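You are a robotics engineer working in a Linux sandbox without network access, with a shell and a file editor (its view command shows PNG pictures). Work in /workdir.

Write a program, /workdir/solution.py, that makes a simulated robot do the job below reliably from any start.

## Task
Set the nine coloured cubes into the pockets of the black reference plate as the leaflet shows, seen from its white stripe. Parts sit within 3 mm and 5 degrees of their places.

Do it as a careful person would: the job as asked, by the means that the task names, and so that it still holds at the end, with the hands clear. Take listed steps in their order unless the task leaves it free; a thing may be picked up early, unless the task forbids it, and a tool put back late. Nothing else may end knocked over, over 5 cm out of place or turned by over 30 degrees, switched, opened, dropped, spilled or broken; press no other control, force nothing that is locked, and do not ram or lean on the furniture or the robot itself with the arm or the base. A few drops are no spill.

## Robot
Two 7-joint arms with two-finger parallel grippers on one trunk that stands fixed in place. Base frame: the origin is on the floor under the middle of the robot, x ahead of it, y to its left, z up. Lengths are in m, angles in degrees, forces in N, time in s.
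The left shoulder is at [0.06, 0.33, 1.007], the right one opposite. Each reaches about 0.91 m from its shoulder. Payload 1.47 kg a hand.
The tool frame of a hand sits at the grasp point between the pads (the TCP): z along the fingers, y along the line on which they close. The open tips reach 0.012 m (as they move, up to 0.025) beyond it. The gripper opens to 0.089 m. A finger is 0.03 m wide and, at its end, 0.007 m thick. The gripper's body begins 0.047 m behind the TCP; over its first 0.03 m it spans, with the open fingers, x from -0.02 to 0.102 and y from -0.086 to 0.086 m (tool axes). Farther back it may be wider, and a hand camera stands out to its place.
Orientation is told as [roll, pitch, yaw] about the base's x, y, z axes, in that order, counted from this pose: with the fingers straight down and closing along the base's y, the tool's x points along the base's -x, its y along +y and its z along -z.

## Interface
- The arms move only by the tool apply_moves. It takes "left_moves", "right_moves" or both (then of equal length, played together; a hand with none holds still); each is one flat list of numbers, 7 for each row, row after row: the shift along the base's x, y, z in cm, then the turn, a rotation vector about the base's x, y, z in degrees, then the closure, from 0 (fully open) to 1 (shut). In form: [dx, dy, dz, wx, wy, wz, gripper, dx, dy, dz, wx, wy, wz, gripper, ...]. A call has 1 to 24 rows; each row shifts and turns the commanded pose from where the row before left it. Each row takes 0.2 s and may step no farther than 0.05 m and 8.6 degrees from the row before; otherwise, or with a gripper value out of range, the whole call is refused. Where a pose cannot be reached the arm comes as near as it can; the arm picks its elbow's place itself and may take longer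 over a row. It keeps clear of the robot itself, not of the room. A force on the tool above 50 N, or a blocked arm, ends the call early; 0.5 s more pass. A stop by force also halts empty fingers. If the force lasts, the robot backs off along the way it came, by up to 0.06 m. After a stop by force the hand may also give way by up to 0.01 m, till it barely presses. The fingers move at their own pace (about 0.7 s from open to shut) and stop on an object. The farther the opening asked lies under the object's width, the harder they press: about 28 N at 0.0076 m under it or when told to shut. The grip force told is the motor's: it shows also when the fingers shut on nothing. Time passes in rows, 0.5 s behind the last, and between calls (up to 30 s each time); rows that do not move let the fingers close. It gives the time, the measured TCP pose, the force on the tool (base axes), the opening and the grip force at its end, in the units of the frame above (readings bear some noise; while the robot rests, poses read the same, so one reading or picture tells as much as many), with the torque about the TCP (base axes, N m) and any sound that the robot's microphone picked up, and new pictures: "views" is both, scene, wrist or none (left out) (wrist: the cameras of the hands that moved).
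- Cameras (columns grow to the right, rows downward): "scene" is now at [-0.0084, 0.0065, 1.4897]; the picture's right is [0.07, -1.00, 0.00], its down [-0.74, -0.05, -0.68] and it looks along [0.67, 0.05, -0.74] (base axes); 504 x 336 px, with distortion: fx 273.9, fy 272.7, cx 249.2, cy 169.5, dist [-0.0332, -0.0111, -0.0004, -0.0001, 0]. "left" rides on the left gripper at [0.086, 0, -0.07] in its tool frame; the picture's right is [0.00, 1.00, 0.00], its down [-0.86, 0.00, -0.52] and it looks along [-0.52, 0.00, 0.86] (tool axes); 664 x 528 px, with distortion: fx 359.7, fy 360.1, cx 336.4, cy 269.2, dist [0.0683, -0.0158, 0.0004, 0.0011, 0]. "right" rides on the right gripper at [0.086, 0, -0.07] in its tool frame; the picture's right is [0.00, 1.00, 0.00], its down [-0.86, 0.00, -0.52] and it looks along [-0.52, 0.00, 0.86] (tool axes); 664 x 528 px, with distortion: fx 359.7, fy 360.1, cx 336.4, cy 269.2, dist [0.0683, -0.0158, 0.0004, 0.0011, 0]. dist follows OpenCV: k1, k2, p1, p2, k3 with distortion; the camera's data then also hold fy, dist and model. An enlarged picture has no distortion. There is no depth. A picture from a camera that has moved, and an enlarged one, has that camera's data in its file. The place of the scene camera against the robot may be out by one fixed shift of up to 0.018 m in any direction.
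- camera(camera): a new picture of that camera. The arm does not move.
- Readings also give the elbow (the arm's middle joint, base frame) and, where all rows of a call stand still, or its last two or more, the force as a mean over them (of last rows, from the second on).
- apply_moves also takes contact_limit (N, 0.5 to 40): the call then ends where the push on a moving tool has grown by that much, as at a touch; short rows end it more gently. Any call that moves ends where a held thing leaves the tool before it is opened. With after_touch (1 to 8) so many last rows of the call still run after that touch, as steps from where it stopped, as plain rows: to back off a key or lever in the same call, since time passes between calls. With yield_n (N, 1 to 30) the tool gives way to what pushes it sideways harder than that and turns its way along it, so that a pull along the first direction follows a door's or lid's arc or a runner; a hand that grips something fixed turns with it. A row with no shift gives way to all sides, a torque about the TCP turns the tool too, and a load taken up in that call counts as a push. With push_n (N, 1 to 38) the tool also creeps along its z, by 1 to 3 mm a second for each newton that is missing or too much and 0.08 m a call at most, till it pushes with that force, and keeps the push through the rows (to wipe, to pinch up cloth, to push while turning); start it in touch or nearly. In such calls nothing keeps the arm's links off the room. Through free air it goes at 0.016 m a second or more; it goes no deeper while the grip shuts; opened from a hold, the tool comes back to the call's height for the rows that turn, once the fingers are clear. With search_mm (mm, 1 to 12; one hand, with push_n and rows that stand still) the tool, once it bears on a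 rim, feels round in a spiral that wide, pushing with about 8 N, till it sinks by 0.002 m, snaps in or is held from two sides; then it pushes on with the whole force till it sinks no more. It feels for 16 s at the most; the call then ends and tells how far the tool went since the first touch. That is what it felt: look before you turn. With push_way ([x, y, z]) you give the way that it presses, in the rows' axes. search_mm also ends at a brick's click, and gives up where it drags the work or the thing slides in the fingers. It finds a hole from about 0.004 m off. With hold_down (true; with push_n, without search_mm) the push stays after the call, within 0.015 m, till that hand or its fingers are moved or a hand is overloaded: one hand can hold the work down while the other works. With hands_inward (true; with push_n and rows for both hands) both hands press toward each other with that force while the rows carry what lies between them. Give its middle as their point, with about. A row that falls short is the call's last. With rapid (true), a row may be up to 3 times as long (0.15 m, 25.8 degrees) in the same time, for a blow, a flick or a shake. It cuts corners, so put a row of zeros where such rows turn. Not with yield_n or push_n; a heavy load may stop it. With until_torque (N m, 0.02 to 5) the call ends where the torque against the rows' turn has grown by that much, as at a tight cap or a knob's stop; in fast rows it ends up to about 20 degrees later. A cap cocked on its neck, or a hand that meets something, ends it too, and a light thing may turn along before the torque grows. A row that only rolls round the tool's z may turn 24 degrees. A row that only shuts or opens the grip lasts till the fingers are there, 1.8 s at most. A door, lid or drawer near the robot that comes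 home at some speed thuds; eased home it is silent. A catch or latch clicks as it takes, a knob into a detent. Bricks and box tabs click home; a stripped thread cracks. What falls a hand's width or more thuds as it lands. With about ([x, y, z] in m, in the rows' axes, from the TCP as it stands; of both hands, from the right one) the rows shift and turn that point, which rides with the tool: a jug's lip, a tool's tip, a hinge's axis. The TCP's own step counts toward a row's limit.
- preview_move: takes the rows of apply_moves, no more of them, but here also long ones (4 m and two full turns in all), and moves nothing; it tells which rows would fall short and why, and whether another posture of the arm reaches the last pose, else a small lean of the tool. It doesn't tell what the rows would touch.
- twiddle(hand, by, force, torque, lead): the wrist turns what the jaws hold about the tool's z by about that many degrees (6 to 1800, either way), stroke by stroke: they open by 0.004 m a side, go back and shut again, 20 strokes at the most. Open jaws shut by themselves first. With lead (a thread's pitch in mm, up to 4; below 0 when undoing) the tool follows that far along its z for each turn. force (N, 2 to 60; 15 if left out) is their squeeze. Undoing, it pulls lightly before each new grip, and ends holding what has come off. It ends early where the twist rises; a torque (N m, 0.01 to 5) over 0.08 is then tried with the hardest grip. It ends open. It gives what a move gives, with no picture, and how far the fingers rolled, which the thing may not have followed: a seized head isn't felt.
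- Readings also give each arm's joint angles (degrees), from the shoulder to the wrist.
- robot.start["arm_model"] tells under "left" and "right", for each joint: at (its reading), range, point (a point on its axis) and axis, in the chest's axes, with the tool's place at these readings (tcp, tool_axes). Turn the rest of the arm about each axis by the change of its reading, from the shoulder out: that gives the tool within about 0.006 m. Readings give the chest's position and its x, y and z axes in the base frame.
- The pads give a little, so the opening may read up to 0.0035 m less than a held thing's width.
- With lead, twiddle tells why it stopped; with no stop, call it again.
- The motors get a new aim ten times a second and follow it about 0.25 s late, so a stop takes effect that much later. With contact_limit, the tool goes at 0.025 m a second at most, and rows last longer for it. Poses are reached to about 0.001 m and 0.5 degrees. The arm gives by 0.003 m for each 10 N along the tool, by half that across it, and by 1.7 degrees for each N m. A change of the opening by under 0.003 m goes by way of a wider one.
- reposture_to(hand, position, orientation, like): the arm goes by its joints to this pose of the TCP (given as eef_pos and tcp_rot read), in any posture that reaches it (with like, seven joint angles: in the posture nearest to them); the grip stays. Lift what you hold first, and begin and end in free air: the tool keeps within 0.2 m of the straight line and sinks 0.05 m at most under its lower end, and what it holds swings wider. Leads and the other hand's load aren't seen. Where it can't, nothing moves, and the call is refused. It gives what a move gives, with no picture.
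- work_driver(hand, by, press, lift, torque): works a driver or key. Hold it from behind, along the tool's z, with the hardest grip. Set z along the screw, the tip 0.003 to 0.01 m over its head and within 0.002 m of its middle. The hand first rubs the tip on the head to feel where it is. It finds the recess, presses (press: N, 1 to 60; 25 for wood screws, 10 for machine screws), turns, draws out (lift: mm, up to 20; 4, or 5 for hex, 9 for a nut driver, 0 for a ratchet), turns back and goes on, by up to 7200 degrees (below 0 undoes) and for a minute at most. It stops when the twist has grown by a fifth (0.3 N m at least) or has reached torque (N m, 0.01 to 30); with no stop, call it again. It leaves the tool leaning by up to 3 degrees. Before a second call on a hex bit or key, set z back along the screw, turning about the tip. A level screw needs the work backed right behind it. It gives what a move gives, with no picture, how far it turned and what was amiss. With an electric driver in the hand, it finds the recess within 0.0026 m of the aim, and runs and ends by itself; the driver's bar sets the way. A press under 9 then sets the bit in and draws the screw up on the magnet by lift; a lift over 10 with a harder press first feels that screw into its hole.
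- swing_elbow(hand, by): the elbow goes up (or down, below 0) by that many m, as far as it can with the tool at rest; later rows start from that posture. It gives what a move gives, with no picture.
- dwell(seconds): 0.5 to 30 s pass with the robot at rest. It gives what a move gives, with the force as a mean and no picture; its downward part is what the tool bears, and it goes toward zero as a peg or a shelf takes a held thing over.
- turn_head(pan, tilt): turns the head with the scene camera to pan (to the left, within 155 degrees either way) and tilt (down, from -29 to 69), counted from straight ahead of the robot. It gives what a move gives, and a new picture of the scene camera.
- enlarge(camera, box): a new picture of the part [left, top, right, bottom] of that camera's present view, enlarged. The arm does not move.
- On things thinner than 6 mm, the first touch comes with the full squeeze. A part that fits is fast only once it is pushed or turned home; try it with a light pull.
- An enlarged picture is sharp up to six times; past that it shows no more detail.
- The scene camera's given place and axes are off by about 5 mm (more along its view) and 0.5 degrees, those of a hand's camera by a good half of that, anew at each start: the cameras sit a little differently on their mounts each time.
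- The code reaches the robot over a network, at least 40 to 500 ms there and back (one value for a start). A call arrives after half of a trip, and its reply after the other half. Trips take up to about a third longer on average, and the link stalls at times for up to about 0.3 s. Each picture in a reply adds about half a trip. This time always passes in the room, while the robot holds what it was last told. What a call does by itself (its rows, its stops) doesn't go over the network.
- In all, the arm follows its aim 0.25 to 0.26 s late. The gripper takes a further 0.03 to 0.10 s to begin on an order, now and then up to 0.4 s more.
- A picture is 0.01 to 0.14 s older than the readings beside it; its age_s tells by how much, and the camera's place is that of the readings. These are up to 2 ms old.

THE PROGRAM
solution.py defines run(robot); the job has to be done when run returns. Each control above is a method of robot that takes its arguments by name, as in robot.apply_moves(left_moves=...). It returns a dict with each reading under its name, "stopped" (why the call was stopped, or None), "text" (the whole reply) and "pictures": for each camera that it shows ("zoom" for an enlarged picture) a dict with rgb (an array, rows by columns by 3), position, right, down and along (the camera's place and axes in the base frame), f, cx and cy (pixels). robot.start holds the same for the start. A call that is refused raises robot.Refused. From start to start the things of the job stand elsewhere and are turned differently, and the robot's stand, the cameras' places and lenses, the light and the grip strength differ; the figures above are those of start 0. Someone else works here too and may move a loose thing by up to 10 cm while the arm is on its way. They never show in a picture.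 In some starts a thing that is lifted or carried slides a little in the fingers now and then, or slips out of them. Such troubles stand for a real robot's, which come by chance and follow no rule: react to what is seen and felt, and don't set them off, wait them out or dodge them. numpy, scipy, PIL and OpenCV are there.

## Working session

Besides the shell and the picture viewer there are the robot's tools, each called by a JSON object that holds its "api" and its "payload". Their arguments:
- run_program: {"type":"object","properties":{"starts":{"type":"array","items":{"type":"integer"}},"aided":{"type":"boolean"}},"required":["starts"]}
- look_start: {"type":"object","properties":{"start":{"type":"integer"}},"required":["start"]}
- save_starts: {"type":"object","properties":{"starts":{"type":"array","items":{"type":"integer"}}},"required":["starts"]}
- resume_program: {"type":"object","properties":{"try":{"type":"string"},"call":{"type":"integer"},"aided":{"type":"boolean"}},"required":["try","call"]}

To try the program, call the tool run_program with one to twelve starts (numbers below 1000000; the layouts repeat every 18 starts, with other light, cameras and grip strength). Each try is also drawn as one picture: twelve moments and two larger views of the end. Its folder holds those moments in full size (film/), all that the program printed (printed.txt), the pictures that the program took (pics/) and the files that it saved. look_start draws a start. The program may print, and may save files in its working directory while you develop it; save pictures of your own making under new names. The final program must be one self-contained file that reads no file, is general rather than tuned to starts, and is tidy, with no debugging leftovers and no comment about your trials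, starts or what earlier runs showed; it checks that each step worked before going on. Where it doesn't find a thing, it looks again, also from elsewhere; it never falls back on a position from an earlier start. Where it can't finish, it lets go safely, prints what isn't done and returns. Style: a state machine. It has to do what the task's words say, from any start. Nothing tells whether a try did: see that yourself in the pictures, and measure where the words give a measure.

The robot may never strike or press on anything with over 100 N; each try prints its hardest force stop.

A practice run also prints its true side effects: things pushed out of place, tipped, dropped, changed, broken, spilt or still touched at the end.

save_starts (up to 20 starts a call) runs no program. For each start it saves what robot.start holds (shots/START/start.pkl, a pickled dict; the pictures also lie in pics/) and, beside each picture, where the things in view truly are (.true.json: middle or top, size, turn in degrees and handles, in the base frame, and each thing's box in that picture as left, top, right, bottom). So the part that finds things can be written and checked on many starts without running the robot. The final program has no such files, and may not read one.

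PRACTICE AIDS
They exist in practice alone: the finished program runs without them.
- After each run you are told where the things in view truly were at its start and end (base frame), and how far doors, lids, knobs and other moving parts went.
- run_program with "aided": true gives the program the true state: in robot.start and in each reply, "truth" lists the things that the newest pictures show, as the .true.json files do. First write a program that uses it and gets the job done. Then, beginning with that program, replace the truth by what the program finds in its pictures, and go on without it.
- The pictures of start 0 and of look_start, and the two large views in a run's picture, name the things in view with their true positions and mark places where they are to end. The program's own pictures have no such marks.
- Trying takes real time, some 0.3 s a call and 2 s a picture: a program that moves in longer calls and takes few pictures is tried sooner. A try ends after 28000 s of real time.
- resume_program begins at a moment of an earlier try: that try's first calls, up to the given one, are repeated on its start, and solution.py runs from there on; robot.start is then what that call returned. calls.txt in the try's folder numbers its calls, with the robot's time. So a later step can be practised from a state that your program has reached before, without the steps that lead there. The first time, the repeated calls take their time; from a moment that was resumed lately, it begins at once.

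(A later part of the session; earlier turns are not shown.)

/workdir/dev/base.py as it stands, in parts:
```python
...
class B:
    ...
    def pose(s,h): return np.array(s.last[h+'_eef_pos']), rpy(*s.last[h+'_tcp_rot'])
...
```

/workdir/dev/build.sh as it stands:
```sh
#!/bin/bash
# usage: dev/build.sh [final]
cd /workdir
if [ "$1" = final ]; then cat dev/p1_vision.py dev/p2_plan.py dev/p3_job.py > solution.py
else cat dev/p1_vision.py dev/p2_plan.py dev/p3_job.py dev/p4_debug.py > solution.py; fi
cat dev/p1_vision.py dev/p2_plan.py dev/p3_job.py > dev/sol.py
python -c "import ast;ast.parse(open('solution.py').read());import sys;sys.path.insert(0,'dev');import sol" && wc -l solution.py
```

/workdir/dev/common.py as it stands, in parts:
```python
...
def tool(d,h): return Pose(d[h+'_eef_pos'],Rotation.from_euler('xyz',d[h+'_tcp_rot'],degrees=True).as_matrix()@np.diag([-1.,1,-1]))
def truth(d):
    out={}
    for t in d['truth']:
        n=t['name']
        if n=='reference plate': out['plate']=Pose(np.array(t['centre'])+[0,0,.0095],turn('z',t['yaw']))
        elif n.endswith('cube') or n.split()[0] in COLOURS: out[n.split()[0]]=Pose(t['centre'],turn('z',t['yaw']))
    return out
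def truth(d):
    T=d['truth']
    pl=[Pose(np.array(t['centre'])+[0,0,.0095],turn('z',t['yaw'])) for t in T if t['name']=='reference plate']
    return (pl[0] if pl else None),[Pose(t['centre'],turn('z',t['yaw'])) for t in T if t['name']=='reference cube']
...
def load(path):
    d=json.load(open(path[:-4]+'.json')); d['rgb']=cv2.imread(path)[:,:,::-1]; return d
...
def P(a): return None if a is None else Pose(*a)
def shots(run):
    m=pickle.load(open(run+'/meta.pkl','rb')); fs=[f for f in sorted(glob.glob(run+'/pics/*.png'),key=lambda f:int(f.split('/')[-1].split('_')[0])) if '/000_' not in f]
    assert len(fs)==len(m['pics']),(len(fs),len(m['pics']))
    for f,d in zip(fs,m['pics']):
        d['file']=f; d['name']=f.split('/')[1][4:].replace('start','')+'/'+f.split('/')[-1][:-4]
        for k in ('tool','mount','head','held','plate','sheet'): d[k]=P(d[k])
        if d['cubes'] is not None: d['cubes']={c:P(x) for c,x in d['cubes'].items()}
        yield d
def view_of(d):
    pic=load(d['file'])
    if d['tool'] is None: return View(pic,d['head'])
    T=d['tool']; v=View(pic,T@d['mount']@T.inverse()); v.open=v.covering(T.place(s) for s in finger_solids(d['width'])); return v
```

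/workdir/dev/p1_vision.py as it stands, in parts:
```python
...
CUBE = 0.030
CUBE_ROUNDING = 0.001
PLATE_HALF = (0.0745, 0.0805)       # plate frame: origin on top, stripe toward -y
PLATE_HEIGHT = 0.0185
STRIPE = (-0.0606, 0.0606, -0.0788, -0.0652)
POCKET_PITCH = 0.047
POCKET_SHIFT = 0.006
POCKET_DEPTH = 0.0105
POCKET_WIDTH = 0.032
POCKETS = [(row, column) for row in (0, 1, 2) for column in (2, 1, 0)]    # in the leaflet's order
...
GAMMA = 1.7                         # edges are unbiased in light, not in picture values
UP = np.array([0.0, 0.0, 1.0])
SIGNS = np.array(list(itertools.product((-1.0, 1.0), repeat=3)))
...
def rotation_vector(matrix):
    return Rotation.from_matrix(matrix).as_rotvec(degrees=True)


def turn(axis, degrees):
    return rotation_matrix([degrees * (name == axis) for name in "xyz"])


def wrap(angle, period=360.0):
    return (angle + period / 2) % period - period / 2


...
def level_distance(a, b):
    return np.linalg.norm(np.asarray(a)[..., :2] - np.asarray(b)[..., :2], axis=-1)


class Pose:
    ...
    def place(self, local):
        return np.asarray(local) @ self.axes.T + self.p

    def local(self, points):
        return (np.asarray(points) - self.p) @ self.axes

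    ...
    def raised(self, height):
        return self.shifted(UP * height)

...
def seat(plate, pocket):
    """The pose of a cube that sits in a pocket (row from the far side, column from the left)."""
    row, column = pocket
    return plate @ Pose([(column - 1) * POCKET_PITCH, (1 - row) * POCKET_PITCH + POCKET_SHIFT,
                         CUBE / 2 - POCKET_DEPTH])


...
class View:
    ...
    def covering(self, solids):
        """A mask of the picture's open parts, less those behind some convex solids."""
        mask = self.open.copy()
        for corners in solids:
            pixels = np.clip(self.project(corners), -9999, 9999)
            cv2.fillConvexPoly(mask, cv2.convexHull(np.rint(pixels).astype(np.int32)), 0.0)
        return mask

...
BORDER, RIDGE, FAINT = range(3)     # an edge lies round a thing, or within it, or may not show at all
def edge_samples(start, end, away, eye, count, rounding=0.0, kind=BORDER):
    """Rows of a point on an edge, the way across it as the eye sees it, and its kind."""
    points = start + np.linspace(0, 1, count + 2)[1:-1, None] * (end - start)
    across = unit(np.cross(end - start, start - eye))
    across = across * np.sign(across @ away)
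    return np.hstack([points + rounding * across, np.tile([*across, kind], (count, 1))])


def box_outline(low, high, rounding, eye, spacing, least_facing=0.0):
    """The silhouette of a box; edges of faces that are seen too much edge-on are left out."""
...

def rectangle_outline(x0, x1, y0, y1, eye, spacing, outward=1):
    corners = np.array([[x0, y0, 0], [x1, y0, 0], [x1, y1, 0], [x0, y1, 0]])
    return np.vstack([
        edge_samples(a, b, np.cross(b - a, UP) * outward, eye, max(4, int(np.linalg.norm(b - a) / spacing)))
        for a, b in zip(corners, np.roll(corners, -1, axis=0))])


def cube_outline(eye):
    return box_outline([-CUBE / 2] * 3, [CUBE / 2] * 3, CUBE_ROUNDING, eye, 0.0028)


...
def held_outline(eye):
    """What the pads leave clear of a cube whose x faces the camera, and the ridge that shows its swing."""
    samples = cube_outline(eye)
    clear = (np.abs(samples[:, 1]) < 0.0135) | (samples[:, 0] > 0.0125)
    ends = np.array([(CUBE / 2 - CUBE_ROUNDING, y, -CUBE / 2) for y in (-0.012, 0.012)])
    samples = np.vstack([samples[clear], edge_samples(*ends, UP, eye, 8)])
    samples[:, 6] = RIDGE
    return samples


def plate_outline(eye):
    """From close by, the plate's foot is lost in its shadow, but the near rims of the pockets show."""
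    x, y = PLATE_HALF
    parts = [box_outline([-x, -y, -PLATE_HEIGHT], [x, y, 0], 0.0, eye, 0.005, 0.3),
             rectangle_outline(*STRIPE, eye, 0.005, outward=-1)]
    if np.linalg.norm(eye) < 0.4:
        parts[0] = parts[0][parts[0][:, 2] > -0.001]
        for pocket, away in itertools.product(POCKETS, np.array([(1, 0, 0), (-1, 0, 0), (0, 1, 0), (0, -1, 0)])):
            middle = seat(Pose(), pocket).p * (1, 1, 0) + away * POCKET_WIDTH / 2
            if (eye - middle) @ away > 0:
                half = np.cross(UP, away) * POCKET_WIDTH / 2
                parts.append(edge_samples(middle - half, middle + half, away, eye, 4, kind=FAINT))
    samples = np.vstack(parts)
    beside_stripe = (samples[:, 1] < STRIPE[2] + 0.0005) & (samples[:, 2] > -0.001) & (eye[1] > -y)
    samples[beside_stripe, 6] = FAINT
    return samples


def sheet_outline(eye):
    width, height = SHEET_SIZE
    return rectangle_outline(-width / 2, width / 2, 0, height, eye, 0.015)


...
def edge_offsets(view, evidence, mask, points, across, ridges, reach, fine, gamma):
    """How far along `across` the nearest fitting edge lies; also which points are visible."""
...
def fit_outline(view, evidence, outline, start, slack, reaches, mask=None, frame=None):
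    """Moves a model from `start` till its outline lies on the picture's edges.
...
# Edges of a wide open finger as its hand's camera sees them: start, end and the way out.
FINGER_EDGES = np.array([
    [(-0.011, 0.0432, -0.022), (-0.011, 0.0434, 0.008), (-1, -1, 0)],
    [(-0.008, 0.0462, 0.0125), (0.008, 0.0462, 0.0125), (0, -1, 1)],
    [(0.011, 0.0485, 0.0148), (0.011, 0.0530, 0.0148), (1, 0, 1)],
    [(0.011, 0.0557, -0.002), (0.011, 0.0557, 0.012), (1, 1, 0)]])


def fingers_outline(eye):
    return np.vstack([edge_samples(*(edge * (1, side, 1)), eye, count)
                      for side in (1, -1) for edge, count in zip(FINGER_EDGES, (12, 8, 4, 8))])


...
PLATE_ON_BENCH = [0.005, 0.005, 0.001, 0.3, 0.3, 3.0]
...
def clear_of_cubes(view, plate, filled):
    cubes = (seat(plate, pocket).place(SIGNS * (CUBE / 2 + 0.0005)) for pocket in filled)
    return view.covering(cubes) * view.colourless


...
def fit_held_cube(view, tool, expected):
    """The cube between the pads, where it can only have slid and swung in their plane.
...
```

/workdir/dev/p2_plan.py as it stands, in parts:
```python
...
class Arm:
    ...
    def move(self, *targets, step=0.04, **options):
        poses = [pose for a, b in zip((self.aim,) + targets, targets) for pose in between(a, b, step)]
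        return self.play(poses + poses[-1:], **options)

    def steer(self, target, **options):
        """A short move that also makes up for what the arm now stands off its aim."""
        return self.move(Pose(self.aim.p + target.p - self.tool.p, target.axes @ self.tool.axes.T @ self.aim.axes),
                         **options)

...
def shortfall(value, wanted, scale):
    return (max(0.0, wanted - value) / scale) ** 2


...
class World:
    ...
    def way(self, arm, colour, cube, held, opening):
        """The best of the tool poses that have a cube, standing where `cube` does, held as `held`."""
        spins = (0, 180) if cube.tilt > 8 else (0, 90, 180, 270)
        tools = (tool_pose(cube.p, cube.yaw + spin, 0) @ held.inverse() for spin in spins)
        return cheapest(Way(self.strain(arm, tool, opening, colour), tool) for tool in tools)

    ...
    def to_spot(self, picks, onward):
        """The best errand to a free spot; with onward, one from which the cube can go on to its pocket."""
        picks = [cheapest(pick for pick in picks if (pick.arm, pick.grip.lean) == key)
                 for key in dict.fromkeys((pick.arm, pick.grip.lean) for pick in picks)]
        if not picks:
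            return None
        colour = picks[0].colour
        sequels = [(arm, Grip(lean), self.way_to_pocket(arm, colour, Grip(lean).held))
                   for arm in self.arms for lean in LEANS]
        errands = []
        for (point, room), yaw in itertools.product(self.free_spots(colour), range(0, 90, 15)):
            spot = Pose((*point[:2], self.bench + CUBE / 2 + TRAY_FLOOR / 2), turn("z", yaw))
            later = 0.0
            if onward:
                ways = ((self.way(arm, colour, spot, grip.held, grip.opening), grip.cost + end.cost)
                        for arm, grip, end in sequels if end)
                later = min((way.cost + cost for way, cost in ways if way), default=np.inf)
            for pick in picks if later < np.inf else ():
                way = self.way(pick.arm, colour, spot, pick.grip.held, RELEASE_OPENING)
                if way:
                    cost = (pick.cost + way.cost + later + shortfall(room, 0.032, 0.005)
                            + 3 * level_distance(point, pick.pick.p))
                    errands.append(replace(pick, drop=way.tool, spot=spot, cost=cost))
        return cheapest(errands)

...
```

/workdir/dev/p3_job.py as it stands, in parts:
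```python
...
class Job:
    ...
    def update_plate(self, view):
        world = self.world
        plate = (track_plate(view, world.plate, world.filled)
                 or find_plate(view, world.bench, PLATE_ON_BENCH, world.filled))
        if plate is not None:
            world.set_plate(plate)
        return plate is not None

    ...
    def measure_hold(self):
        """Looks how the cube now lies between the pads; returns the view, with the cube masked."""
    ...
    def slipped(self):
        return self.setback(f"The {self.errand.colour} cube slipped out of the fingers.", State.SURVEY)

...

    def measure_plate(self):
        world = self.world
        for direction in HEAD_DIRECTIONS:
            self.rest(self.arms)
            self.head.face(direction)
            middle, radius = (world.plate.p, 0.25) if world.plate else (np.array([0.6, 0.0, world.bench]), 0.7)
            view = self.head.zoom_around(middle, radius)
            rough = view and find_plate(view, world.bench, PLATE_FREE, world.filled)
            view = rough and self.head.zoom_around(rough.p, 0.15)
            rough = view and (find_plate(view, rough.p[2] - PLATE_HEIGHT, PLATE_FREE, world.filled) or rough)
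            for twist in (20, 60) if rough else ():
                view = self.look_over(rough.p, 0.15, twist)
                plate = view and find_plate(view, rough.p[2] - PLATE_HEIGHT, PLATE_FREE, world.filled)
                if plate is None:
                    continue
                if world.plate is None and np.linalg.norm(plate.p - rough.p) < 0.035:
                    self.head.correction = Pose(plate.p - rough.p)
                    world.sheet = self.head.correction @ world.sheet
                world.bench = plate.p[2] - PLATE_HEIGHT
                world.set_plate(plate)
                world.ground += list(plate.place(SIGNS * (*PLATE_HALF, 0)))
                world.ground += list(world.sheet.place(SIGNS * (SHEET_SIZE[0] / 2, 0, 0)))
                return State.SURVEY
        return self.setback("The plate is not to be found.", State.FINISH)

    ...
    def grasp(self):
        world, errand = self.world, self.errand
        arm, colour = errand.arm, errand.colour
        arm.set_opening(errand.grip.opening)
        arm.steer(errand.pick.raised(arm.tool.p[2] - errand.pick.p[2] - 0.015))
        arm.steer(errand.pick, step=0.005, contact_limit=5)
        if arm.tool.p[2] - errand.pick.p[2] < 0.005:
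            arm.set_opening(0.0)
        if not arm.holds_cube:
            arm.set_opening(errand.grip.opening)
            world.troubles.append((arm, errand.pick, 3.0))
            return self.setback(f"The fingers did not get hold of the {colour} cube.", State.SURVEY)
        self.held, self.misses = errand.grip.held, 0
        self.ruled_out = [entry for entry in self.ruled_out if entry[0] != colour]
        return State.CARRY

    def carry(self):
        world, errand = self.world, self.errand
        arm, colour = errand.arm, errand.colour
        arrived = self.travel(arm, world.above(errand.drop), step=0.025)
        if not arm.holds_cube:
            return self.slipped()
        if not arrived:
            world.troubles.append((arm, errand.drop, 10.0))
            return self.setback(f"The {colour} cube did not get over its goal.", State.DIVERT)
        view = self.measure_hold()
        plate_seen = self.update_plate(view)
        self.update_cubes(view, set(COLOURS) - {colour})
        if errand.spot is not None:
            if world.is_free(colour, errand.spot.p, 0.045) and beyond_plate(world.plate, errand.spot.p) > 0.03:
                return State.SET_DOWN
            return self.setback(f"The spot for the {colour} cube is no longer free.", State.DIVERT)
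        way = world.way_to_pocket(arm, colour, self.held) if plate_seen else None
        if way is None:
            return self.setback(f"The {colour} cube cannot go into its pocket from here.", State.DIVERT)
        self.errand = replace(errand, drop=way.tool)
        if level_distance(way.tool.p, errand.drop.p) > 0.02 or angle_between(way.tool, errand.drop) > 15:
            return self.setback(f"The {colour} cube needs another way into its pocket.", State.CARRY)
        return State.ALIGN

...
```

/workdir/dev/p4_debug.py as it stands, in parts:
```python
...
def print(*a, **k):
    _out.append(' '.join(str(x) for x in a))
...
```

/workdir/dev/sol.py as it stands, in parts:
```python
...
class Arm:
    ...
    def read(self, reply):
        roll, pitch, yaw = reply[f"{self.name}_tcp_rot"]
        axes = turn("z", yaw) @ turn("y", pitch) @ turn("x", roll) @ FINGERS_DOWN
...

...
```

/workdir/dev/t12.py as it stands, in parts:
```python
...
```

```bash
cd /workdir && cat > dev/t13.py <<'EOF'
from common import *
import collections
np.set_printoptions(precision=2)
names='halfx far near s_out s_in s_end s_z pitchx pitchy shift wx wy+ wy- bias round rimround'.split()
def effect(p,a):
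    """change of the offset along a, per unit of each parameter"""
    x,y=p[:2]; e=dict.fromkeys(names,0.); sx=np.sign(x)
    if abs(abs(x)-PLATE_HALF[0])<2e-4: e['halfx']=a[0]*sx; e['round']=-(abs(a[0])+abs(a[2])-1)
    elif abs(y-PLATE_HALF[1])<2e-4: e['far']=a[1]; e['round']=-(abs(a[1])+abs(a[2])-1)
    elif abs(y+PLATE_HALF[1])<2e-4: e['near']=a[1]; e['round']=-(abs(a[1])+abs(a[2])-1)
    elif abs(y-STRIPE[2])<1e-4: e['s_out']=a[1]; e['s_z']=a[2]
    elif abs(y-STRIPE[3])<1e-4: e['s_in']=a[1]; e['s_z']=a[2]
    elif y<STRIPE[3]: e['s_end']=a[0]*sx; e['s_z']=a[2]
    else:
        col=round(x/POCKET_PITCH); row=round((y-POCKET_SHIFT)/POCKET_PITCH)
        if abs(a[0])>abs(a[1]): e['pitchx']=a[0]*col; e['wx']=abs(a[0]); e['rimround']=abs(a[0])+abs(a[2])-1
        else: e['pitchy']=a[1]*row; e['wy+' if a[1]>0 else 'wy-']=abs(a[1]); e['rimround']=abs(a[1])+abs(a[2])-1
    return list(e.values())
V=[]
for run in sys.argv[1:]:
    for d in shots(run):
        if d['tool'] is None or not d['truth'] or d['state'] not in('align','carry','measure_plate','release'): continue
        pl,cs=truth(d); T=d['tool']
        if pl is None or level_distance(pl.p,T.p)>0.1: continue
        v=view_of(d)
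        if d['holds']:
            f=fit_held_cube(v,T,d['held']); v.open=v.covering([f.pose.place(SIGNS*(CUBE/2+0.001))])
        filled=[d['pockets'][c] for c in (d['seated']|({d['colour']} if d['state']=='release' else set()))]; mask=clear_of_cubes(v,pl,filled)
        g=fit_outline(v,v.darkness,plate_outline,pl,[.005,.005,.005,.3,.3,3],[0.004,0.002],mask)
        if g.seen<0.3: continue
        eye=g.pose.local(v.pose.p); s=plate_outline(eye); Pt=g.pose.place(s[:,:3]); A=s[:,3:6]@g.pose.axes.T
        off,found,vis=edge_offsets(v,v.darkness,mask,Pt,A,s[:,6]==1,0.0016,True,GAMMA)
        s=s[found]; J=np.hstack([s[:,3:6],np.radians(np.cross(s[:,:3],s[:,3:6]))*1000])
        V.append((J,np.array([effect(r[:3],r[3:6]) for r in s]),off[found]*1000,np.r_[pl.local(g.pose.p)*1000,rotation_vector(pl.axes.T@g.pose.axes)]))
pickle.dump((names,V),open('/tmp/V.pkl','wb'))
EOF
python dev/t13.py runs/009_* && cat > dev/t14.py <<'EOF'
import pickle,numpy as np
names,V=pickle.load(open('/tmp/V.pkl','rb')); K=len(names); m=np.zeros(K); poses=[np.zeros(6) for _ in V]
for it in range(12):
    H=np.eye(K)*1.0; b=np.zeros(K); H[0,0]+=0; cache=[]
    for (J,E,o,dr),q in zip(V,poses):
        r=o-J@q-E@m; sc=max(0.25,1.5*0.7**it); w=1/(1+(r/sc)**2)**2/0.25**2/8
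        S=np.diag(1/np.array([1.2,1.2,1.0,.3,.3,1])**2)
        A=J.T@(J*w[:,None])+S; B=J.T@(E*w[:,None]); c=J.T@(o*w)-S@dr; Ai=np.linalg.inv(A)
        H+=E.T@(E*w[:,None])-B.T@Ai@B; b+=E.T@(o*w)-B.T@Ai@c; cache.append((Ai,B,c))
    m=np.linalg.solve(H,b); poses=[Ai@(c-B@m) for Ai,B,c in cache]
print(len(V)); sd=np.sqrt(np.diag(np.linalg.inv(H)))
for n,x,s in zip(names,m,sd): print('%-9s %6.2f +- %.2f'%(n,x,s))
print(np.mean([q+v[3] for q,v in zip(poses,V)],axis=0).round(2),np.std([q+v[3] for q,v in zip(poses,V)],axis=0).round(2),np.std([v[3] for v in V],axis=0).round(2))
EOF
python dev/t14.py
```

```text
130
halfx       0.42 +- 0.10
far         0.61 +- 0.19
near       -0.48 +- 0.13
s_out       0.62 +- 0.11
s_in        0.23 +- 0.11
s_end      -0.04 +- 0.07
s_z         0.93 +- 0.13
pitchx      0.46 +- 0.07
pitchy      0.28 +- 0.07
shift       0.00 +- 1.00
wx         -0.04 +- 0.07
wy+        -0.24 +- 0.15
wy-        -0.16 +- 0.14
bias        0.00 +- 1.00
round       0.40 +- 0.27
rimround    0.53 +- 0.27
[-0.41  0.01 -0.03  0.01  0.04 -0.01] [0.46 0.54 0.42 0.08 0.06 0.29] [0.72 0.68 0.35 0.29 0.16 0.3 ]
```

```bash
cd /workdir && python - <<'EOF'
s=open('dev/t13.py').read()
s=s.replace("def effect(p,a):","def effect(p,a,eye):")
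s=s.replace("e['s_z']=a[2]","e['s_z' if (eye-p)[:2]@a[:2]>0 else 'bias']=a[2]")
s=s.replace("effect(r[:3],r[3:6])","effect(r[:3],r[3:6],eye)")
open('dev/t13.py','w').write(s)
EOF
python dev/t13.py runs/009_* && python dev/t14.py
```

```text
130
halfx       0.42 +- 0.10
far         0.62 +- 0.19
near       -0.48 +- 0.13
s_out       0.63 +- 0.11
s_in        0.21 +- 0.11
s_end      -0.05 +- 0.07
s_z         0.94 +- 0.13
pitchx      0.47 +- 0.07
pitchy      0.29 +- 0.07
shift       0.00 +- 1.00
wx         -0.04 +- 0.07
wy+        -0.23 +- 0.15
wy-        -0.16 +- 0.14
bias        0.87 +- 0.14
round       0.42 +- 0.27
rimround    0.55 +- 0.27
[-0.4   0.01 -0.03  0.01  0.04 -0.01] [0.45 0.54 0.42 0.08 0.06 0.29] [0.72 0.68 0.35 0.29 0.16 0.3 ]
```

```bash
cd /workdir && python - <<'EOF'
s=open('dev/p1_vision.py').read()
s=s.replace("PLATE_HEIGHT = 0.0185","PLATE_HEIGHT = 0.018")
s=s.replace("STRIPE = (-0.0606, 0.0606, -0.0788, -0.0652)\n","STRIPE = (-0.0602, 0.0602, -0.0777, -0.0646)\nSTRIPE_RISE = 0.0009\n")
s=s.replace("POCKET_DEPTH = 0.0105","POCKET_DEPTH = 0.010").replace("POCKET_WIDTH = 0.032","POCKET_WIDTH = 0.0317")
s=s.replace('''             rectangle_outline(*STRIPE, eye, 0.005, outward=-1)]''','''             rectangle_outline(*STRIPE, STRIPE_RISE, eye, 0.005, outward=-1)]''')
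s=s.replace('''def rectangle_outline(x0, x1, y0, y1, eye, spacing, outward=1):
    corners = np.array([[x0, y0, 0], [x1, y0, 0], [x1, y1, 0], [x0, y1, 0]])''','''def rectangle_outline(x0, x1, y0, y1, z, eye, spacing, outward=1):
    corners = np.array([[x0, y0, z], [x1, y0, z], [x1, y1, z], [x0, y1, z]])''')
s=s.replace("rectangle_outline(-width / 2, width / 2, 0, height, eye, 0.015)","rectangle_outline(-width / 2, width / 2, 0, height, 0, eye, 0.015)")
s=s.replace("box_outline([-x, -y, -PLATE_HEIGHT], [x, y, 0], 0.0, eye, 0.005, 0.3)","box_outline([-x, -y, -PLATE_HEIGHT], [x, y, 0], 0.0004, eye, 0.005, 0.3)")
open('dev/p1_vision.py','w').write(s)
EOF
sed -i 's/\[0,0,.0095\]/[0,0,.009]/g' dev/common.py; python dev/t12.py runs/009_*
```

```text
runs/009_start20
('purple', 'left', 0, 1)         1 held [ 0.5 -0.1  0.4] pocket [-0.  -0.1  0.9] REL [ 0.5 -0.1] [10.   3.4 -0.2]
('white', 'left', 14, 1)         1 held [ 0.2 -0.5  0. ] pocket [-0.2 -0.2  1. ] REL [ 0.4 -0.3] [10.   3.4 -0.2]
('green', 'left', 0, 1)          3 held [ 0.6 -0.3  0.5] pocket [ 0.3 -0.1  0.6] REL [ 0.3 -0.2] [10.   1.8 -0.1]
('yellow', 'left', 0, 1)         1 held [-0.3  0.3  0.4] pocket [-0.1  0.3  1.1] REL [-0.3  0. ] [ 9.8  4.1 -0.2]
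('blue', 'ight', 20, 1)          1 held [ 0.4 -0.4  0.5] pocket [-0.7 -0.1  1.2] REL [ 1.1 -0.2] [10.   6.6 -0.1]
('orange', 'left', 14, 1)        1 held [ 0.6 -0.1 -0.4] pocket [ 0.4 -0.1  0.3] REL [ 0.2 -0. ] [10.   3.9 -0.1]
('brown', 'ight', 7, 1)          1 held [-0.2  0.4  1.1] pocket [-0.3  0.5  1.7] REL [ 0.1 -0.1] [10.   5.5 -0.1]
('red', 'left', 0, 1)            1 held [0.3 0.4 0.3] pocket [0.2 0.4 1. ] REL [ 0.1 -0.1] [10.   5.8 -0.2]
('pink', 'left', 0, 1)           1 held [-0.5  0.1  0.5] pocket [0.4 0.1 1.1] REL [-0.9  0. ] [10.   4.6 -0.2]
runs/009_start26
('purple', 'left', 7, 0)         3 held [-0.6 -0.2  0.3] pocket [-1.3 -0.1  1. ] REL [ 0.8 -0.1] [10.   3.8 -0.1]
('white', 'left', 7, 0)          1 held [-0.8  0.3  0.2] pocket [-1.4  0.4  0.9] REL [ 0.6 -0.1] [10.   4.3 -0.1]
('green', 'ight', 20, 0)         2 held [-0.9 -0.3  0.3] pocket [-2.3  0.3  1.2] REL [ 1.4 -0.6] [ 8.9  5.1 -0.2]
('yellow', 'left', 7, 0)         2 held [-1.4 -0.1  0.6] pocket [-1.7 -0.1  1.5] REL [0.4 0. ] [10.   3.3 -0. ]
('blue', 'ight', 20, 0)          4 held [-0.5 -0.2  0.4] pocket [-2.1  0.2  1.3] REL [ 1.6 -0.4] [ 9.9  4.4 -0.4]
('orange', 'ight', 14, 0)        3 held [-0.5 -0.2  0.3] pocket [-2.3  0.6  1.4] REL [ 1.8 -0.8] [10.   3.3 -0.3]
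('brown', 'left', 7, 0)          4 held [-0.6 -0.2  0.6] pocket [-1.9  0.1  1.3] REL [ 1.3 -0.4] [10.  2. -0.]
('red', 'ight', 20, 0)           12 held [-0.5 -0.3  0.2] pocket [-1.8  0.2  0.9] REL [ 1.3 -0.5] [10.   2.2 -0.3]
('pink', 'ight', 14, 0)          4 held [-0.3 -0.3  0.1] pocket [-1.7  0.5  1.3] REL [ 1.4 -0.8] [ 9.6  1.4 -0.3]
runs/009_start28
('purple', 'ight', 14, 1)        2 held [0.  0.6 1.5] pocket [-1.1  0.2  1.7] REL [1.2 0.4] [10.   3.8  0.1]
('white', 'ight', 20, 1)         1 held [-8.8 -0.1 -3.4] pocket [-1.9  0.3  1.6] REL [-6.9 -0.4] [9.1 3.8 0.1]
('white', 'left', 7, 1)          1 held [-0.7  0.7  0.2] pocket [-1.   0.6  1.1] REL [0.3 0.2] [9.8 4.2 0.3]
('green', 'left', 20, 1)         2 held [ 0.9  0.6 -0.2] pocket [-0.9  0.6  0.7] REL [1.8 0. ] [10.   1.9  0.4]
('yellow', 'ight', 7, 1)         2 held [-0.5  0.5  1.2] pocket [-0.2  0.4  1.8] REL [-0.3  0.1] [10.   5.3  0.6]
('blue', 'left', 0, 1)           1 held [-0.9 -0.   0.5] pocket [-0.6 -0.   1.3] REL [-0.3 -0. ] [10.   7.1  0.4]
('orange', 'left', 0, 1)         2 held [-0.9 -0.   1.2] pocket [-1.1  0.1  1.4] REL [ 0.1 -0.2] [9.9 4.7 0.4]
('brown', 'left', 0, 1)          1 held [-0.1 -0.1  0.9] pocket [-0.4 -0.1  1.6] REL [ 0.3 -0.1] [10.   5.2  0.4]
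('red', 'ight', 7, 1)            4 held [0.  0.5 1.2] pocket [-0.4  0.   1.8] REL [0.5 0.5] [10.   5.6  0.5]
('pink', 'ight', 14, 1)          1 held [-0.4  0.4  1. ] pocket [-0.7 -0.3  1.8] REL [0.3 0.7] [9.8 3.6 0.2]
runs/009_start34
('purple', 'left', 14, 1)        1 held [ 0.6  0.3 -0.1] pocket [-0.2  1.   1. ] REL [ 0.8 -0.7] [10.   3.8  0.4]
('white', 'left', 7, 1)          4 held [-1.  -0.1  2.1] pocket [-0.5  0.7  1.3] REL [-0.5 -0.8] [10.   4.1  0.4]
('green', 'left', 7, 1)          2 held [-0.1  0.5  0.2] pocket [-1.   0.7  0.8] REL [ 0.9 -0.3] [10.   2.   0.4]
('yellow', 'left', 0, 1)         1 held [-0.2  0.6  1.2] pocket [-0.3  0.5  1.3] REL [0. 0.] [10.   5.2  0.4]
('blue', 'left', 0, 1)           1 held [ 0.1 -0.   0.7] pocket [-0.9  0.2  1.3] REL [ 1.  -0.3] [10.   7.1 -0.3]
('orange', 'left', 7, 1)         2 held [0.1 0.  0.4] pocket [-0.8  0.1  1. ] REL [ 0.9 -0.1] [10.   4.5 -0.3]
('brown', 'ight', 14, 1)         1 held [-0.4 -0.2  1. ] pocket [-2.   0.8  2. ] REL [ 1.7 -1. ] [10.   5.2 -0.1]
('red', 'ight', 20, 1)           2 held [-0.6 -0.1  1.3] pocket [-2.1  0.6  2.2] REL [ 1.5 -0.7] [10.   5.3 -0.1]
('pink', 'left', 14, 1)          4 held [0.5 0.  0.3] pocket [-0.6  0.4  1. ] REL [ 1.1 -0.4] [10.   3.9 -0.3]
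```

```bash
cd /workdir && cat > dev/t15.py <<'EOF'
from common import *
np.set_printoptions(precision=2)
for run in sys.argv[1:]:
    ds=[d for d in shots(run) if d['truth']]
    for d in ds[::-1]:
        pl,cs=truth(d)
        if pl and len(cs)==9: break
    L=np.array([pl.local(c.p) for c in cs])*1000
    g=np.rint((L[:,:2]-(0,6))/47)
    A=np.c_[np.ones(9),g]; c=np.linalg.lstsq(A,L[:,:2],rcond=None)[0]
    print(run,'centre',c[0],'pitch',c[1,0],c[2,1],'res',np.std(L[:,:2]-A@c,axis=0))
EOF
python dev/t15.py runs/009_*; sed -i "s/abs(abs(x)-PLATE_HALF\[0\])<2e-4/abs(abs(x)-PLATE_HALF[0])<5e-4/; s/abs(y-PLATE_HALF\[1\])<2e-4/abs(y-PLATE_HALF[1])<5e-4/; s/abs(y+PLATE_HALF\[1\])<2e-4/abs(y+PLATE_HALF[1])<5e-4/" dev/t13.py; python dev/t13.py runs/009_* && python dev/t14.py
```

```text
runs/009_start20 centre [0.32 6.76] pitch 47.55634164498264 46.66196378010583 res [0.41 0.31]
runs/009_start26 centre [-0.51  6.71] pitch 46.961270812953586 47.226786819322804 res [0.57 0.48]
runs/009_start28 centre [1.   6.54] pitch 47.17693536131373 46.67410277932929 res [0.25 0.42]
runs/009_start34 centre [0.22 5.78] pitch 46.83333333333333 46.833333333333314 res [0.28 0.39]
130
halfx       0.44 +- 0.10
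far         0.73 +- 0.19
near       -0.43 +- 0.13
s_out      -0.45 +- 0.11
s_in       -0.36 +- 0.11
s_end       0.40 +- 0.07
s_z         0.39 +- 0.14
pitchx      0.52 +- 0.07
pitchy      0.35 +- 0.07
shift       0.00 +- 1.00
wx          0.14 +- 0.07
wy+         0.06 +- 0.15
wy-        -0.06 +- 0.14
bias        0.31 +- 0.14
round      -0.59 +- 0.27
rimround    0.05 +- 0.26
[-0.38 -0.    0.03  0.02  0.04 -0.01] [0.44 0.53 0.44 0.08 0.06 0.29] [0.81 0.69 0.37 0.18 0.1  0.3 ]
```

```bash
cd /workdir && cat > dev/t16.py <<'EOF'
from common import *
import p1_vision as V
np.set_printoptions(precision=2)
D=[]
for run in sys.argv[1:]:
    seen=set()
    for d in shots(run):
        if d['holds'] and d['truth'] and d['state']=='align' and d['colour'] not in seen and d['name']!='28/066_right':
            seen.add(d['colour'])
            pl,cs=truth(d); T=d['tool']; t=min(cs,key=lambda c:np.linalg.norm(c.p-T.p))
            v=view_of(d); f=fit_held_cube(v,T,d['held']); v.open=v.covering([f.pose.place(SIGNS*(CUBE/2+0.001))])
            filled=[d['pockets'][c] for c in d['seated']]; mask=clear_of_cubes(v,d['plate'],filled)
            g=fit_outline(v,v.darkness,plate_outline,d['plate'],PLATE_ON_BENCH,[0.008,0.004,0.002],mask)
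            pk=d['pockets'][d['colour']]; L=Pose((0,0,0),turn('z',T.yaw))
            D.append((d,v,f,t,L,L.local(seat(g.pose,pk).p-seat(pl,pk).p)*1000))
for r in (0.001,0.0014,0.0018):
  for ridge in (0.0,0.0005,0.001):
   for sw in (3,0.3):
    V.CUBE_ROUNDING=r
    def out(eye):
        s=cube_outline(eye); clear=(np.abs(s[:,1])<0.0128)|(s[:,0]>0.0122)
        s=np.vstack([s[clear],edge_samples(*np.array([(CUBE/2-ridge,y,-CUBE/2) for y in(-.012,.012)]),UP,eye,8)]); s[:,6]=RIDGE; return s
    E=[]
    for d,v,f,t,L,ep in D:
        T=d['tool']; one=np.ones_like(v.open); st=Pose(f.pose.p,T.axes@turn('y',d['lean']))
        h=fit_outline(v,one,out,st,[.002,.0007,.002,.7,sw,.7],[],mask=one,frame=T.axes)
        E.append(np.r_[L.local(h.pose.p-t.p)*1000-ep,rotation_vector(T.axes.T@h.pose.axes)[1]-d['lean'],h.support,d['lean']])
    E=np.array(E); print(r,ridge,sw,'mean',E.mean(axis=0)[:5],'std',E.std(axis=0)[:4],'x by lean',[round(E[E[:,5]==l,0].mean(),2) for l in (0,7,14,20)])
EOF
python dev/t16.py runs/009_*
```

```text
0.001 0.0 3 mean [ 0.58 -0.19 -0.54  0.9   0.99] std [0.6  0.47 0.42 0.68] x by lean [np.float64(0.25), np.float64(0.43), np.float64(0.79), np.float64(1.09)]
0.001 0.0 0.3 mean [ 0.61 -0.19 -0.55  0.5   0.98] std [0.64 0.47 0.45 0.29] x by lean [np.float64(0.28), np.float64(0.43), np.float64(0.88), np.float64(1.06)]
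0.001 0.0005 3 mean [ 0.63 -0.18 -0.62  0.19  0.99] std [0.65 0.47 0.42 0.65] x by lean [np.float64(0.17), np.float64(0.45), np.float64(0.9), np.float64(1.28)]
0.001 0.0005 0.3 mean [ 0.64 -0.19 -0.63  0.07  0.98] std [0.68 0.46 0.43 0.26] x by lean [np.float64(0.17), np.float64(0.45), np.float64(0.97), np.float64(1.26)]
0.001 0.001 3 mean [ 0.68 -0.19 -0.7  -0.54  0.99] std [0.72 0.47 0.44 0.65] x by lean [np.float64(0.09), np.float64(0.48), np.float64(1.02), np.float64(1.5)]
0.001 0.001 0.3 mean [ 0.69 -0.18 -0.74 -0.38  0.98] std [0.71 0.46 0.4  0.22] x by lean [np.float64(0.12), np.float64(0.51), np.float64(1.04), np.float64(1.44)]
0.0014 0.0 3 mean [-0.08 -0.17 -0.    0.86  0.98] std [0.58 0.46 0.44 0.7 ] x by lean [np.float64(-0.34), np.float64(-0.24), np.float64(0.12), np.float64(0.36)]
0.0014 0.0 0.3 mean [-0.02 -0.18 -0.04  0.46  0.97] std [0.61 0.47 0.46 0.29] x by lean [np.float64(-0.25), np.float64(-0.2), np.float64(0.21), np.float64(0.36)]
0.0014 0.0005 3 mean [-0.03 -0.17 -0.08  0.15  0.98] std [0.63 0.46 0.47 0.67] x by lean [np.float64(-0.41), np.float64(-0.21), np.float64(0.23), np.float64(0.55)]
0.0014 0.0005 0.3 mean [-0.02 -0.17 -0.09  0.04  0.98] std [0.66 0.45 0.47 0.27] x by lean [np.float64(-0.39), np.float64(-0.21), np.float64(0.27), np.float64(0.54)]
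0.0014 0.001 3 mean [ 0.01 -0.18 -0.15 -0.59  0.98] std [0.69 0.46 0.5  0.66] x by lean [np.float64(-0.5), np.float64(-0.18), np.float64(0.34), np.float64(0.74)]
0.0014 0.001 0.3 mean [ 0.03 -0.17 -0.2  -0.4   0.97] std [0.68 0.46 0.44 0.22] x by lean [np.float64(-0.48), np.float64(-0.13), np.float64(0.35), np.float64(0.71)]
0.0018 0.0 3 mean [-0.67 -0.17  0.5   0.79  0.97] std [0.51 0.47 0.39 0.74] x by lean [np.float64(-0.91), np.float64(-0.75), np.float64(-0.56), np.float64(-0.32)]
0.0018 0.0 0.3 mean [-0.63 -0.17  0.48  0.42  0.96] std [0.59 0.47 0.49 0.3 ] x by lean [np.float64(-0.78), np.float64(-0.8), np.float64(-0.49), np.float64(-0.3)]
0.0018 0.0005 3 mean [-0.68 -0.17  0.46  0.09  0.98] std [0.6  0.47 0.52 0.67] x by lean [np.float64(-0.98), np.float64(-0.88), np.float64(-0.46), np.float64(-0.16)]
0.0018 0.0005 0.3 mean [-0.66 -0.16  0.44  0.01  0.97] std [0.64 0.45 0.52 0.28] x by lean [np.float64(-0.95), np.float64(-0.87), np.float64(-0.42), np.float64(-0.18)]
0.0018 0.001 3 mean [-0.65 -0.17  0.4  -0.65  0.97] std [0.66 0.46 0.55 0.65] x by lean [np.float64(-1.08), np.float64(-0.85), np.float64(-0.36), np.float64(0.02)]
0.0018 0.001 0.3 mean [-0.59 -0.17  0.3  -0.4   0.97] std [0.63 0.47 0.47 0.24] x by lean [np.float64(-1.08), np.float64(-0.64), np.float64(-0.35), np.float64(-0.05)]
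```

```bash
cd /workdir && python - <<'EOF'
s=open('dev/p1_vision.py').read()
s=s.replace("CUBE_ROUNDING = 0.001\n","CUBE_ROUNDING = 0.0014\n")
s=s.replace("clear = (np.abs(samples[:, 1]) < 0.0135) | (samples[:, 0] > 0.0125)","clear = (np.abs(samples[:, 1]) < 0.0128) | (samples[:, 0] > 0.0122)")
s=s.replace("[(CUBE / 2 - CUBE_ROUNDING, y, -CUBE / 2) for y in (-0.012, 0.012)]","[(CUBE / 2 - 0.0003, y, -CUBE / 2) for y in (-0.012, 0.012)]")
old=s[s.index("FINGER_EDGES = np.array(["):s.index("def fingers_outline")]
new='''FINGER_EDGES = np.array([
    [(-0.0116, 0.0432, -0.021), (-0.0116, 0.0434, 0.009), (-1, -1, 0)],
    [(-0.0086, 0.0462, 0.0135), (0.0074, 0.0462, 0.0135), (0, -1, 1)],
    [(0.0104, 0.0485, 0.0158), (0.0104, 0.0530, 0.0158), (1, 0, 1)],
    [(0.0104, 0.0557, -0.001), (0.0104, 0.0557, 0.013), (1, 1, 0)]])


'''
s=s.replace(old,new)
open('dev/p1_vision.py','w').write(s)
EOF
cat > dev/t17.py <<'EOF'
from common import *
for run in sys.argv[1:]:
    m=pickle.load(open(run+'/meta.pkl','rb')); print(run); k=0
    for mv in m['moves']:
        if mv['state'] in('approach','grasp','carry','align','insert','release'):
            a,t,s=(P(mv[x]) for x in('aim','tool','start'))
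            print(mv['call'],mv['state'],mv['hand'],mv['rows'],'move',(a.p-s.p)*1000,'err',(t.p-a.p)*1000,rotation_vector(t.axes@a.axes.T),mv['options'],round(mv['closure'],2))
            k+=1
            if k>42: break
EOF
python dev/t17.py runs/009_start26
```

```text
runs/009_start26
20 approach right 1 move [0. 0. 0.] err [-0.1  0.3  0.2] [-0.1 -0.1 -0. ] {} 0.48
21 approach right 18 move [ 439.1  418.4 -153.6] err [-0.6  0.6  2.2] [-0.1  0.1 -0.1] {} 0.48
23 grasp right 2 move [  0.6   2.6 -17.2] err [-0.7 -0.2  1. ] [-0.   0.1 -0.1] {} 0.48
24 grasp right 9 move [  0.7   1.  -35.5] err [-0.7  1.   0. ] [-0.   0.1  0. ] {'contact_limit': 5} 0.48
25 grasp right 1 move [ 0.7 -1.  -0. ] err [-0.7  1.   0.1] [-0.   0.1  0. ] {} 1.0
26 carry right 6 move [ 0.7 -1.  50.9] err [-0.2 -0.2  0.6] [-0.   0.1  0. ] {} 1.0
27 carry right 7 move [-110.4   53.6   -0.6] err [-1.1 -1.7 -0.5] [-0.1  0.  -0. ] {} 1.0
31 release right 1 move [0. 0. 0.] err [ 0.   0.  -0.1] [0. 0. 0.] {} 0.58
32 release right 6 move [ 0.   0.  50.9] err [-0.6 -1.7 -0.5] [0. 0. 0.] {} 0.58
40 approach left 1 move [0. 0. 0.] err [ 0.  -0.2  0.2] [ 0.1 -0.1  0. ] {} 0.48
41 approach left 21 move [ 332.  -625.6 -153.4] err [ 2.7  0.8 -2.3] [ 0.1  0.1 -0.1] {} 0.48
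43 grasp left 2 move [ -5.3  -0.4 -12.7] err [ 1.2  1.5 -2.7] [-0.2 -0.3  0.1] {} 0.48
44 grasp left 9 move [  0.4  -2.3 -29.4] err [1.  1.4 0. ] [ 0.1 -0.   0.1] {'contact_limit': 5} 0.48
45 grasp left 1 move [-1.  -1.4 -0. ] err [1.  1.3 0.2] [ 0.1 -0.   0.1] {} 1.0
46 carry left 6 move [-1.  -1.3 47.9] err [ 1.1 -0.6  0.2] [ 0.  -0.   0.1] {} 1.0
47 carry left 14 move [ 69.  281.   -0.2] err [ 0.5  1.2 -1.9] [-0.2  0.2  0.1] {} 1.0
49 align left 2 move [-1.1 -3.5 -2.2] err [ 0.1  1.  -0.7] [-0.   0.1 -0.1] {} 1.0
50 align left 7 move [  0.3  -0.9 -23.9] err [-0.   0.3 -1.3] [ 0.1  0.  -0.3] {'contact_limit': 5} 1.0
52 align left 2 move [0.5 0.5 2. ] err [-0.5 -0.7 -1.8] [ 0.2 -0.  -0.4] {'contact_limit': 5} 1.0
54 align left 2 move [0.9 1.5 2.2] err [-0.4 -0.1 -1.7] [-0.2 -0.2  0. ] {'contact_limit': 5} 1.0
56 insert left 11 move [  0.4   0.1 -14.4] err [-0.3  0.5  0. ] [-0.2 -0.2  0. ] {'contact_limit': 6} 1.0
57 release left 1 move [ 0.3 -0.5 -0. ] err [-0.5  0.6 -0.5] [-0.2 -0.2  0. ] {} 0.58
58 release left 6 move [ 0.5 -0.6 48.7] err [-1.5  0.8  0.5] [-0.2 -0.2  0. ] {} 0.58
67 approach right 1 move [0. 0. 0.] err [-0.2  0.2  0.2] [0.  0.  0.5] {} 0.48
68 approach right 14 move [ 330.5  271.7 -147.9] err [-0.9  0.1 -1. ] [ 0.1 -0.2  0.1] {} 0.48
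70 grasp right 2 move [  2.1   4.3 -14. ] err [-0.3  2.   0.4] [ 0.2 -0.   0.1] {} 0.48
71 grasp right 12 move [ -0.2  -3.9 -45.6] err [ 0.  -0.2  0.9] [ 0.4 -0.3  0.1] {'contact_limit': 5} 0.48
72 grasp right 1 move [-0.   0.2 -0.9] err [0.4 0.2 1.4] [-0.2 -0.3  0.1] {} 1.0
73 carry right 7 move [-0.4 -0.2 58.8] err [-1.6  1.5 -0. ] [ 0.3 -0.2  0.1] {} 1.0
74 carry right 10 move [  4.5 198.4   0. ] err [-2.1  1.7  1.4] [ 0.1 -0.4  0.6] {} 1.0
78 release right 1 move [0. 0. 0.] err [0. 0. 0.] [0. 0. 0.] {} 0.58
79 release right 6 move [ 0.   0.  53.3] err [-2.5 -0.8 -0.9] [-0.   0.2 -0.3] {} 0.58
86 approach left 1 move [0. 0. 0.] err [-0.1  0.1  0.1] [-0.1 -0.1  0. ] {} 0.48
87 approach left 21 move [ 332.7 -625.8 -149.7] err [-0.7  1.4  0.7] [ 0.   0.1 -0.1] {} 0.48
89 grasp left 2 move [ -0.8  -0.7 -15.7] err [0.2 0.8 1.1] [ 0.   0.1 -0.2] {} 0.48
90 grasp left 11 move [ -1.   -0.2 -41.3] err [ 0.3  1.6 -0.9] [ 0.   0.1 -0.3] {'contact_limit': 5} 0.48
91 grasp left 1 move [-0.3 -1.6  0.9] err [ 0.3  1.7 -0.7] [ 0.   0.1 -0.3] {} 1.0
92 carry left 6 move [-0.3 -1.7 55.9] err [ 1.2  0.8 -0.2] [ 0.   0.1 -0.3] {} 1.0
93 carry left 13 move [ 28.8 267.1   0.2] err [-0.4  0.2  1.1] [-0.1  0.2 -0.1] {} 1.0
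95 align left 2 move [ -2.9  -4.6 -16.3] err [-0.2  1.5  1.5] [-0.2  0.  -0.1] {} 1.0
96 align left 7 move [  0.1  -2.7 -25.3] err [-0.4  1.1 -0.5] [-0.3 -0.1  0. ] {'contact_limit': 5} 1.0
98 insert left 10 move [  0.4  -1.1 -13.8] err [0.  1.  1.3] [-0.3 -0.2  0. ] {'contact_limit': 6} 1.0
99 release left 1 move [-0.  -1.  -1.3] err [-0.5  1.2 -0.7] [-0.3 -0.2  0. ] {} 0.58
```

```bash
cd /workdir && cat > dev/t17.py <<'EOF'
from common import *
np.set_printoptions(precision=2)
for run in sys.argv[1:]:
    m=pickle.load(open(run+'/meta.pkl','rb'))['moves']; G=[];I=[]
    e=lambda mv:(mv['tool'][0]-mv['aim'][0])*1000
    for a,b in zip(m,m[1:]):
        if a['state']==b['state']=='grasp' and b['options'] and b['ok']: G.append(np.r_[e(a),e(b),e(b)-e(a)])
        if b['state']=='insert' and a['state']=='align' and b['ok'] and a['ok']: I.append(np.r_[e(a),e(b),e(b)-e(a)])
    print(run,'grasp',np.sqrt(np.mean(np.square(G),axis=0)),'insert',np.sqrt(np.mean(np.square(I),axis=0)))
EOF
python dev/t17.py runs/009_*; dev/build.sh
```

```text
runs/009_start20 grasp [0.73 0.7  0.68 0.37 0.61 0.66 0.54 0.42 0.83] insert [0.49 0.91 0.73 0.74 0.9  2.   0.35 0.44 1.76]
runs/009_start26 grasp [0.78 1.26 1.59 0.8  0.89 0.66 0.9  1.35 1.74] insert [0.78 0.52 0.95 1.16 0.77 2.04 0.51 0.55 1.76]
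runs/009_start28 grasp [0.71 0.63 0.91 0.45 0.58 0.48 0.39 0.5  0.78] insert [0.74 0.62 0.49 0.66 0.87 1.5  0.47 0.56 1.42]
runs/009_start34 grasp [0.84 0.75 1.3  0.66 0.74 0.81 0.98 0.81 1.22] insert [0.41 0.59 0.81 0.6  0.82 1.27 0.58 0.46 1.62]
1670 solution.py
```

```bash
cd /workdir && python - <<'EOF'
s=open('dev/p3_job.py').read()
s=s.replace('''        arm.steer(errand.pick.raised(arm.tool.p[2] - errand.pick.p[2] - 0.015))
        arm.steer(errand.pick, step=0.005, contact_limit=5)
''','''        arm.move(errand.pick.raised(arm.aim.p[2] - errand.pick.p[2] - 0.015))
        arm.move(errand.pick, step=0.005, contact_limit=5)
''')
s=s.replace('''        plate_seen = self.update_plate(view)
''','''        plate_seen = self.update_plate(view)
        if not plate_seen and errand.spot is None:
            low = arm.aim
            arm.move(low.raised(0.09), step=0.025)
            plate_seen = arm.holds_cube and self.update_plate(self.measure_hold())
            arm.move(low, step=0.025)
            if not arm.holds_cube:
                return self.slipped()
''')
open('dev/p3_job.py','w').write(s)
s=open('dev/p2_plan.py').read()
s=s.replace('''        errands = []
        for (point, room), yaw''','''        front = min(point[0] for point in self.ground)
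        errands = []
        for (point, room), yaw''')
s=s.replace('''                    cost = (pick.cost + way.cost + later + shortfall(room, 0.032, 0.005)
                            + 3 * level_distance(point, pick.pick.p))''','''                    cost = (pick.cost + way.cost + later + shortfall(room, 0.032, 0.005)
                            + shortfall(point[0] - front, 0.05, 0.03) + 3 * level_distance(point, pick.pick.p))''')
open('dev/p2_plan.py','w').write(s)
EOF
cat > dev/ev.py <<'EOF'
from common import *
for run in sys.argv[1:]:
    m=pickle.load(open(run+'/meta.pkl','rb')); log=open(run+'/log.txt').read()
    res='no truth'
    for d in m['pics'][::-1]:
        if not d['truth']: continue
        pl,cs=truth(d)
        if pl and len(cs)==9:
            e=[(np.linalg.norm(c.p-seat(pl,(k//3,k%3)).p)*1000,abs(wrap(c.yaw-pl.yaw,90))) for k,c in enumerate(cs)]
            res='worst %.1fmm %.0fdeg'%tuple(np.max(e,axis=0)); break
    F=max(np.linalg.norm(c['force']) for c in m['calls'] if c.get('force') is not None)
    print(run,res,'relays',log.count('set_down>'),'searches',log.count('apply_moves SEARCH'),'maxF %.0f'%F,'cpu max',max(map(float,re.findall(r'([\d.]+)c\]',log))),'max cost',max(map(float,re.findall(r'cost ([\d.]+)',log)),default=0))
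EOF
dev/build.sh; python dev/ev.py runs/009_*
```

```text
1678 solution.py
runs/009_start20 worst 1.7mm 1deg relays 0 searches 2 maxF 4 cpu max 1.3 max cost 3.1
runs/009_start26 worst 1.7mm 1deg relays 2 searches 2 maxF 5 cpu max 1.4 max cost 4.2
runs/009_start28 worst 1.7mm 0deg relays 1 searches 0 maxF 14 cpu max 1.3 max cost 5.3
runs/009_start34 worst 1.4mm 0deg relays 3 searches 1 maxF 9 cpu max 1.2 max cost 5.8
```

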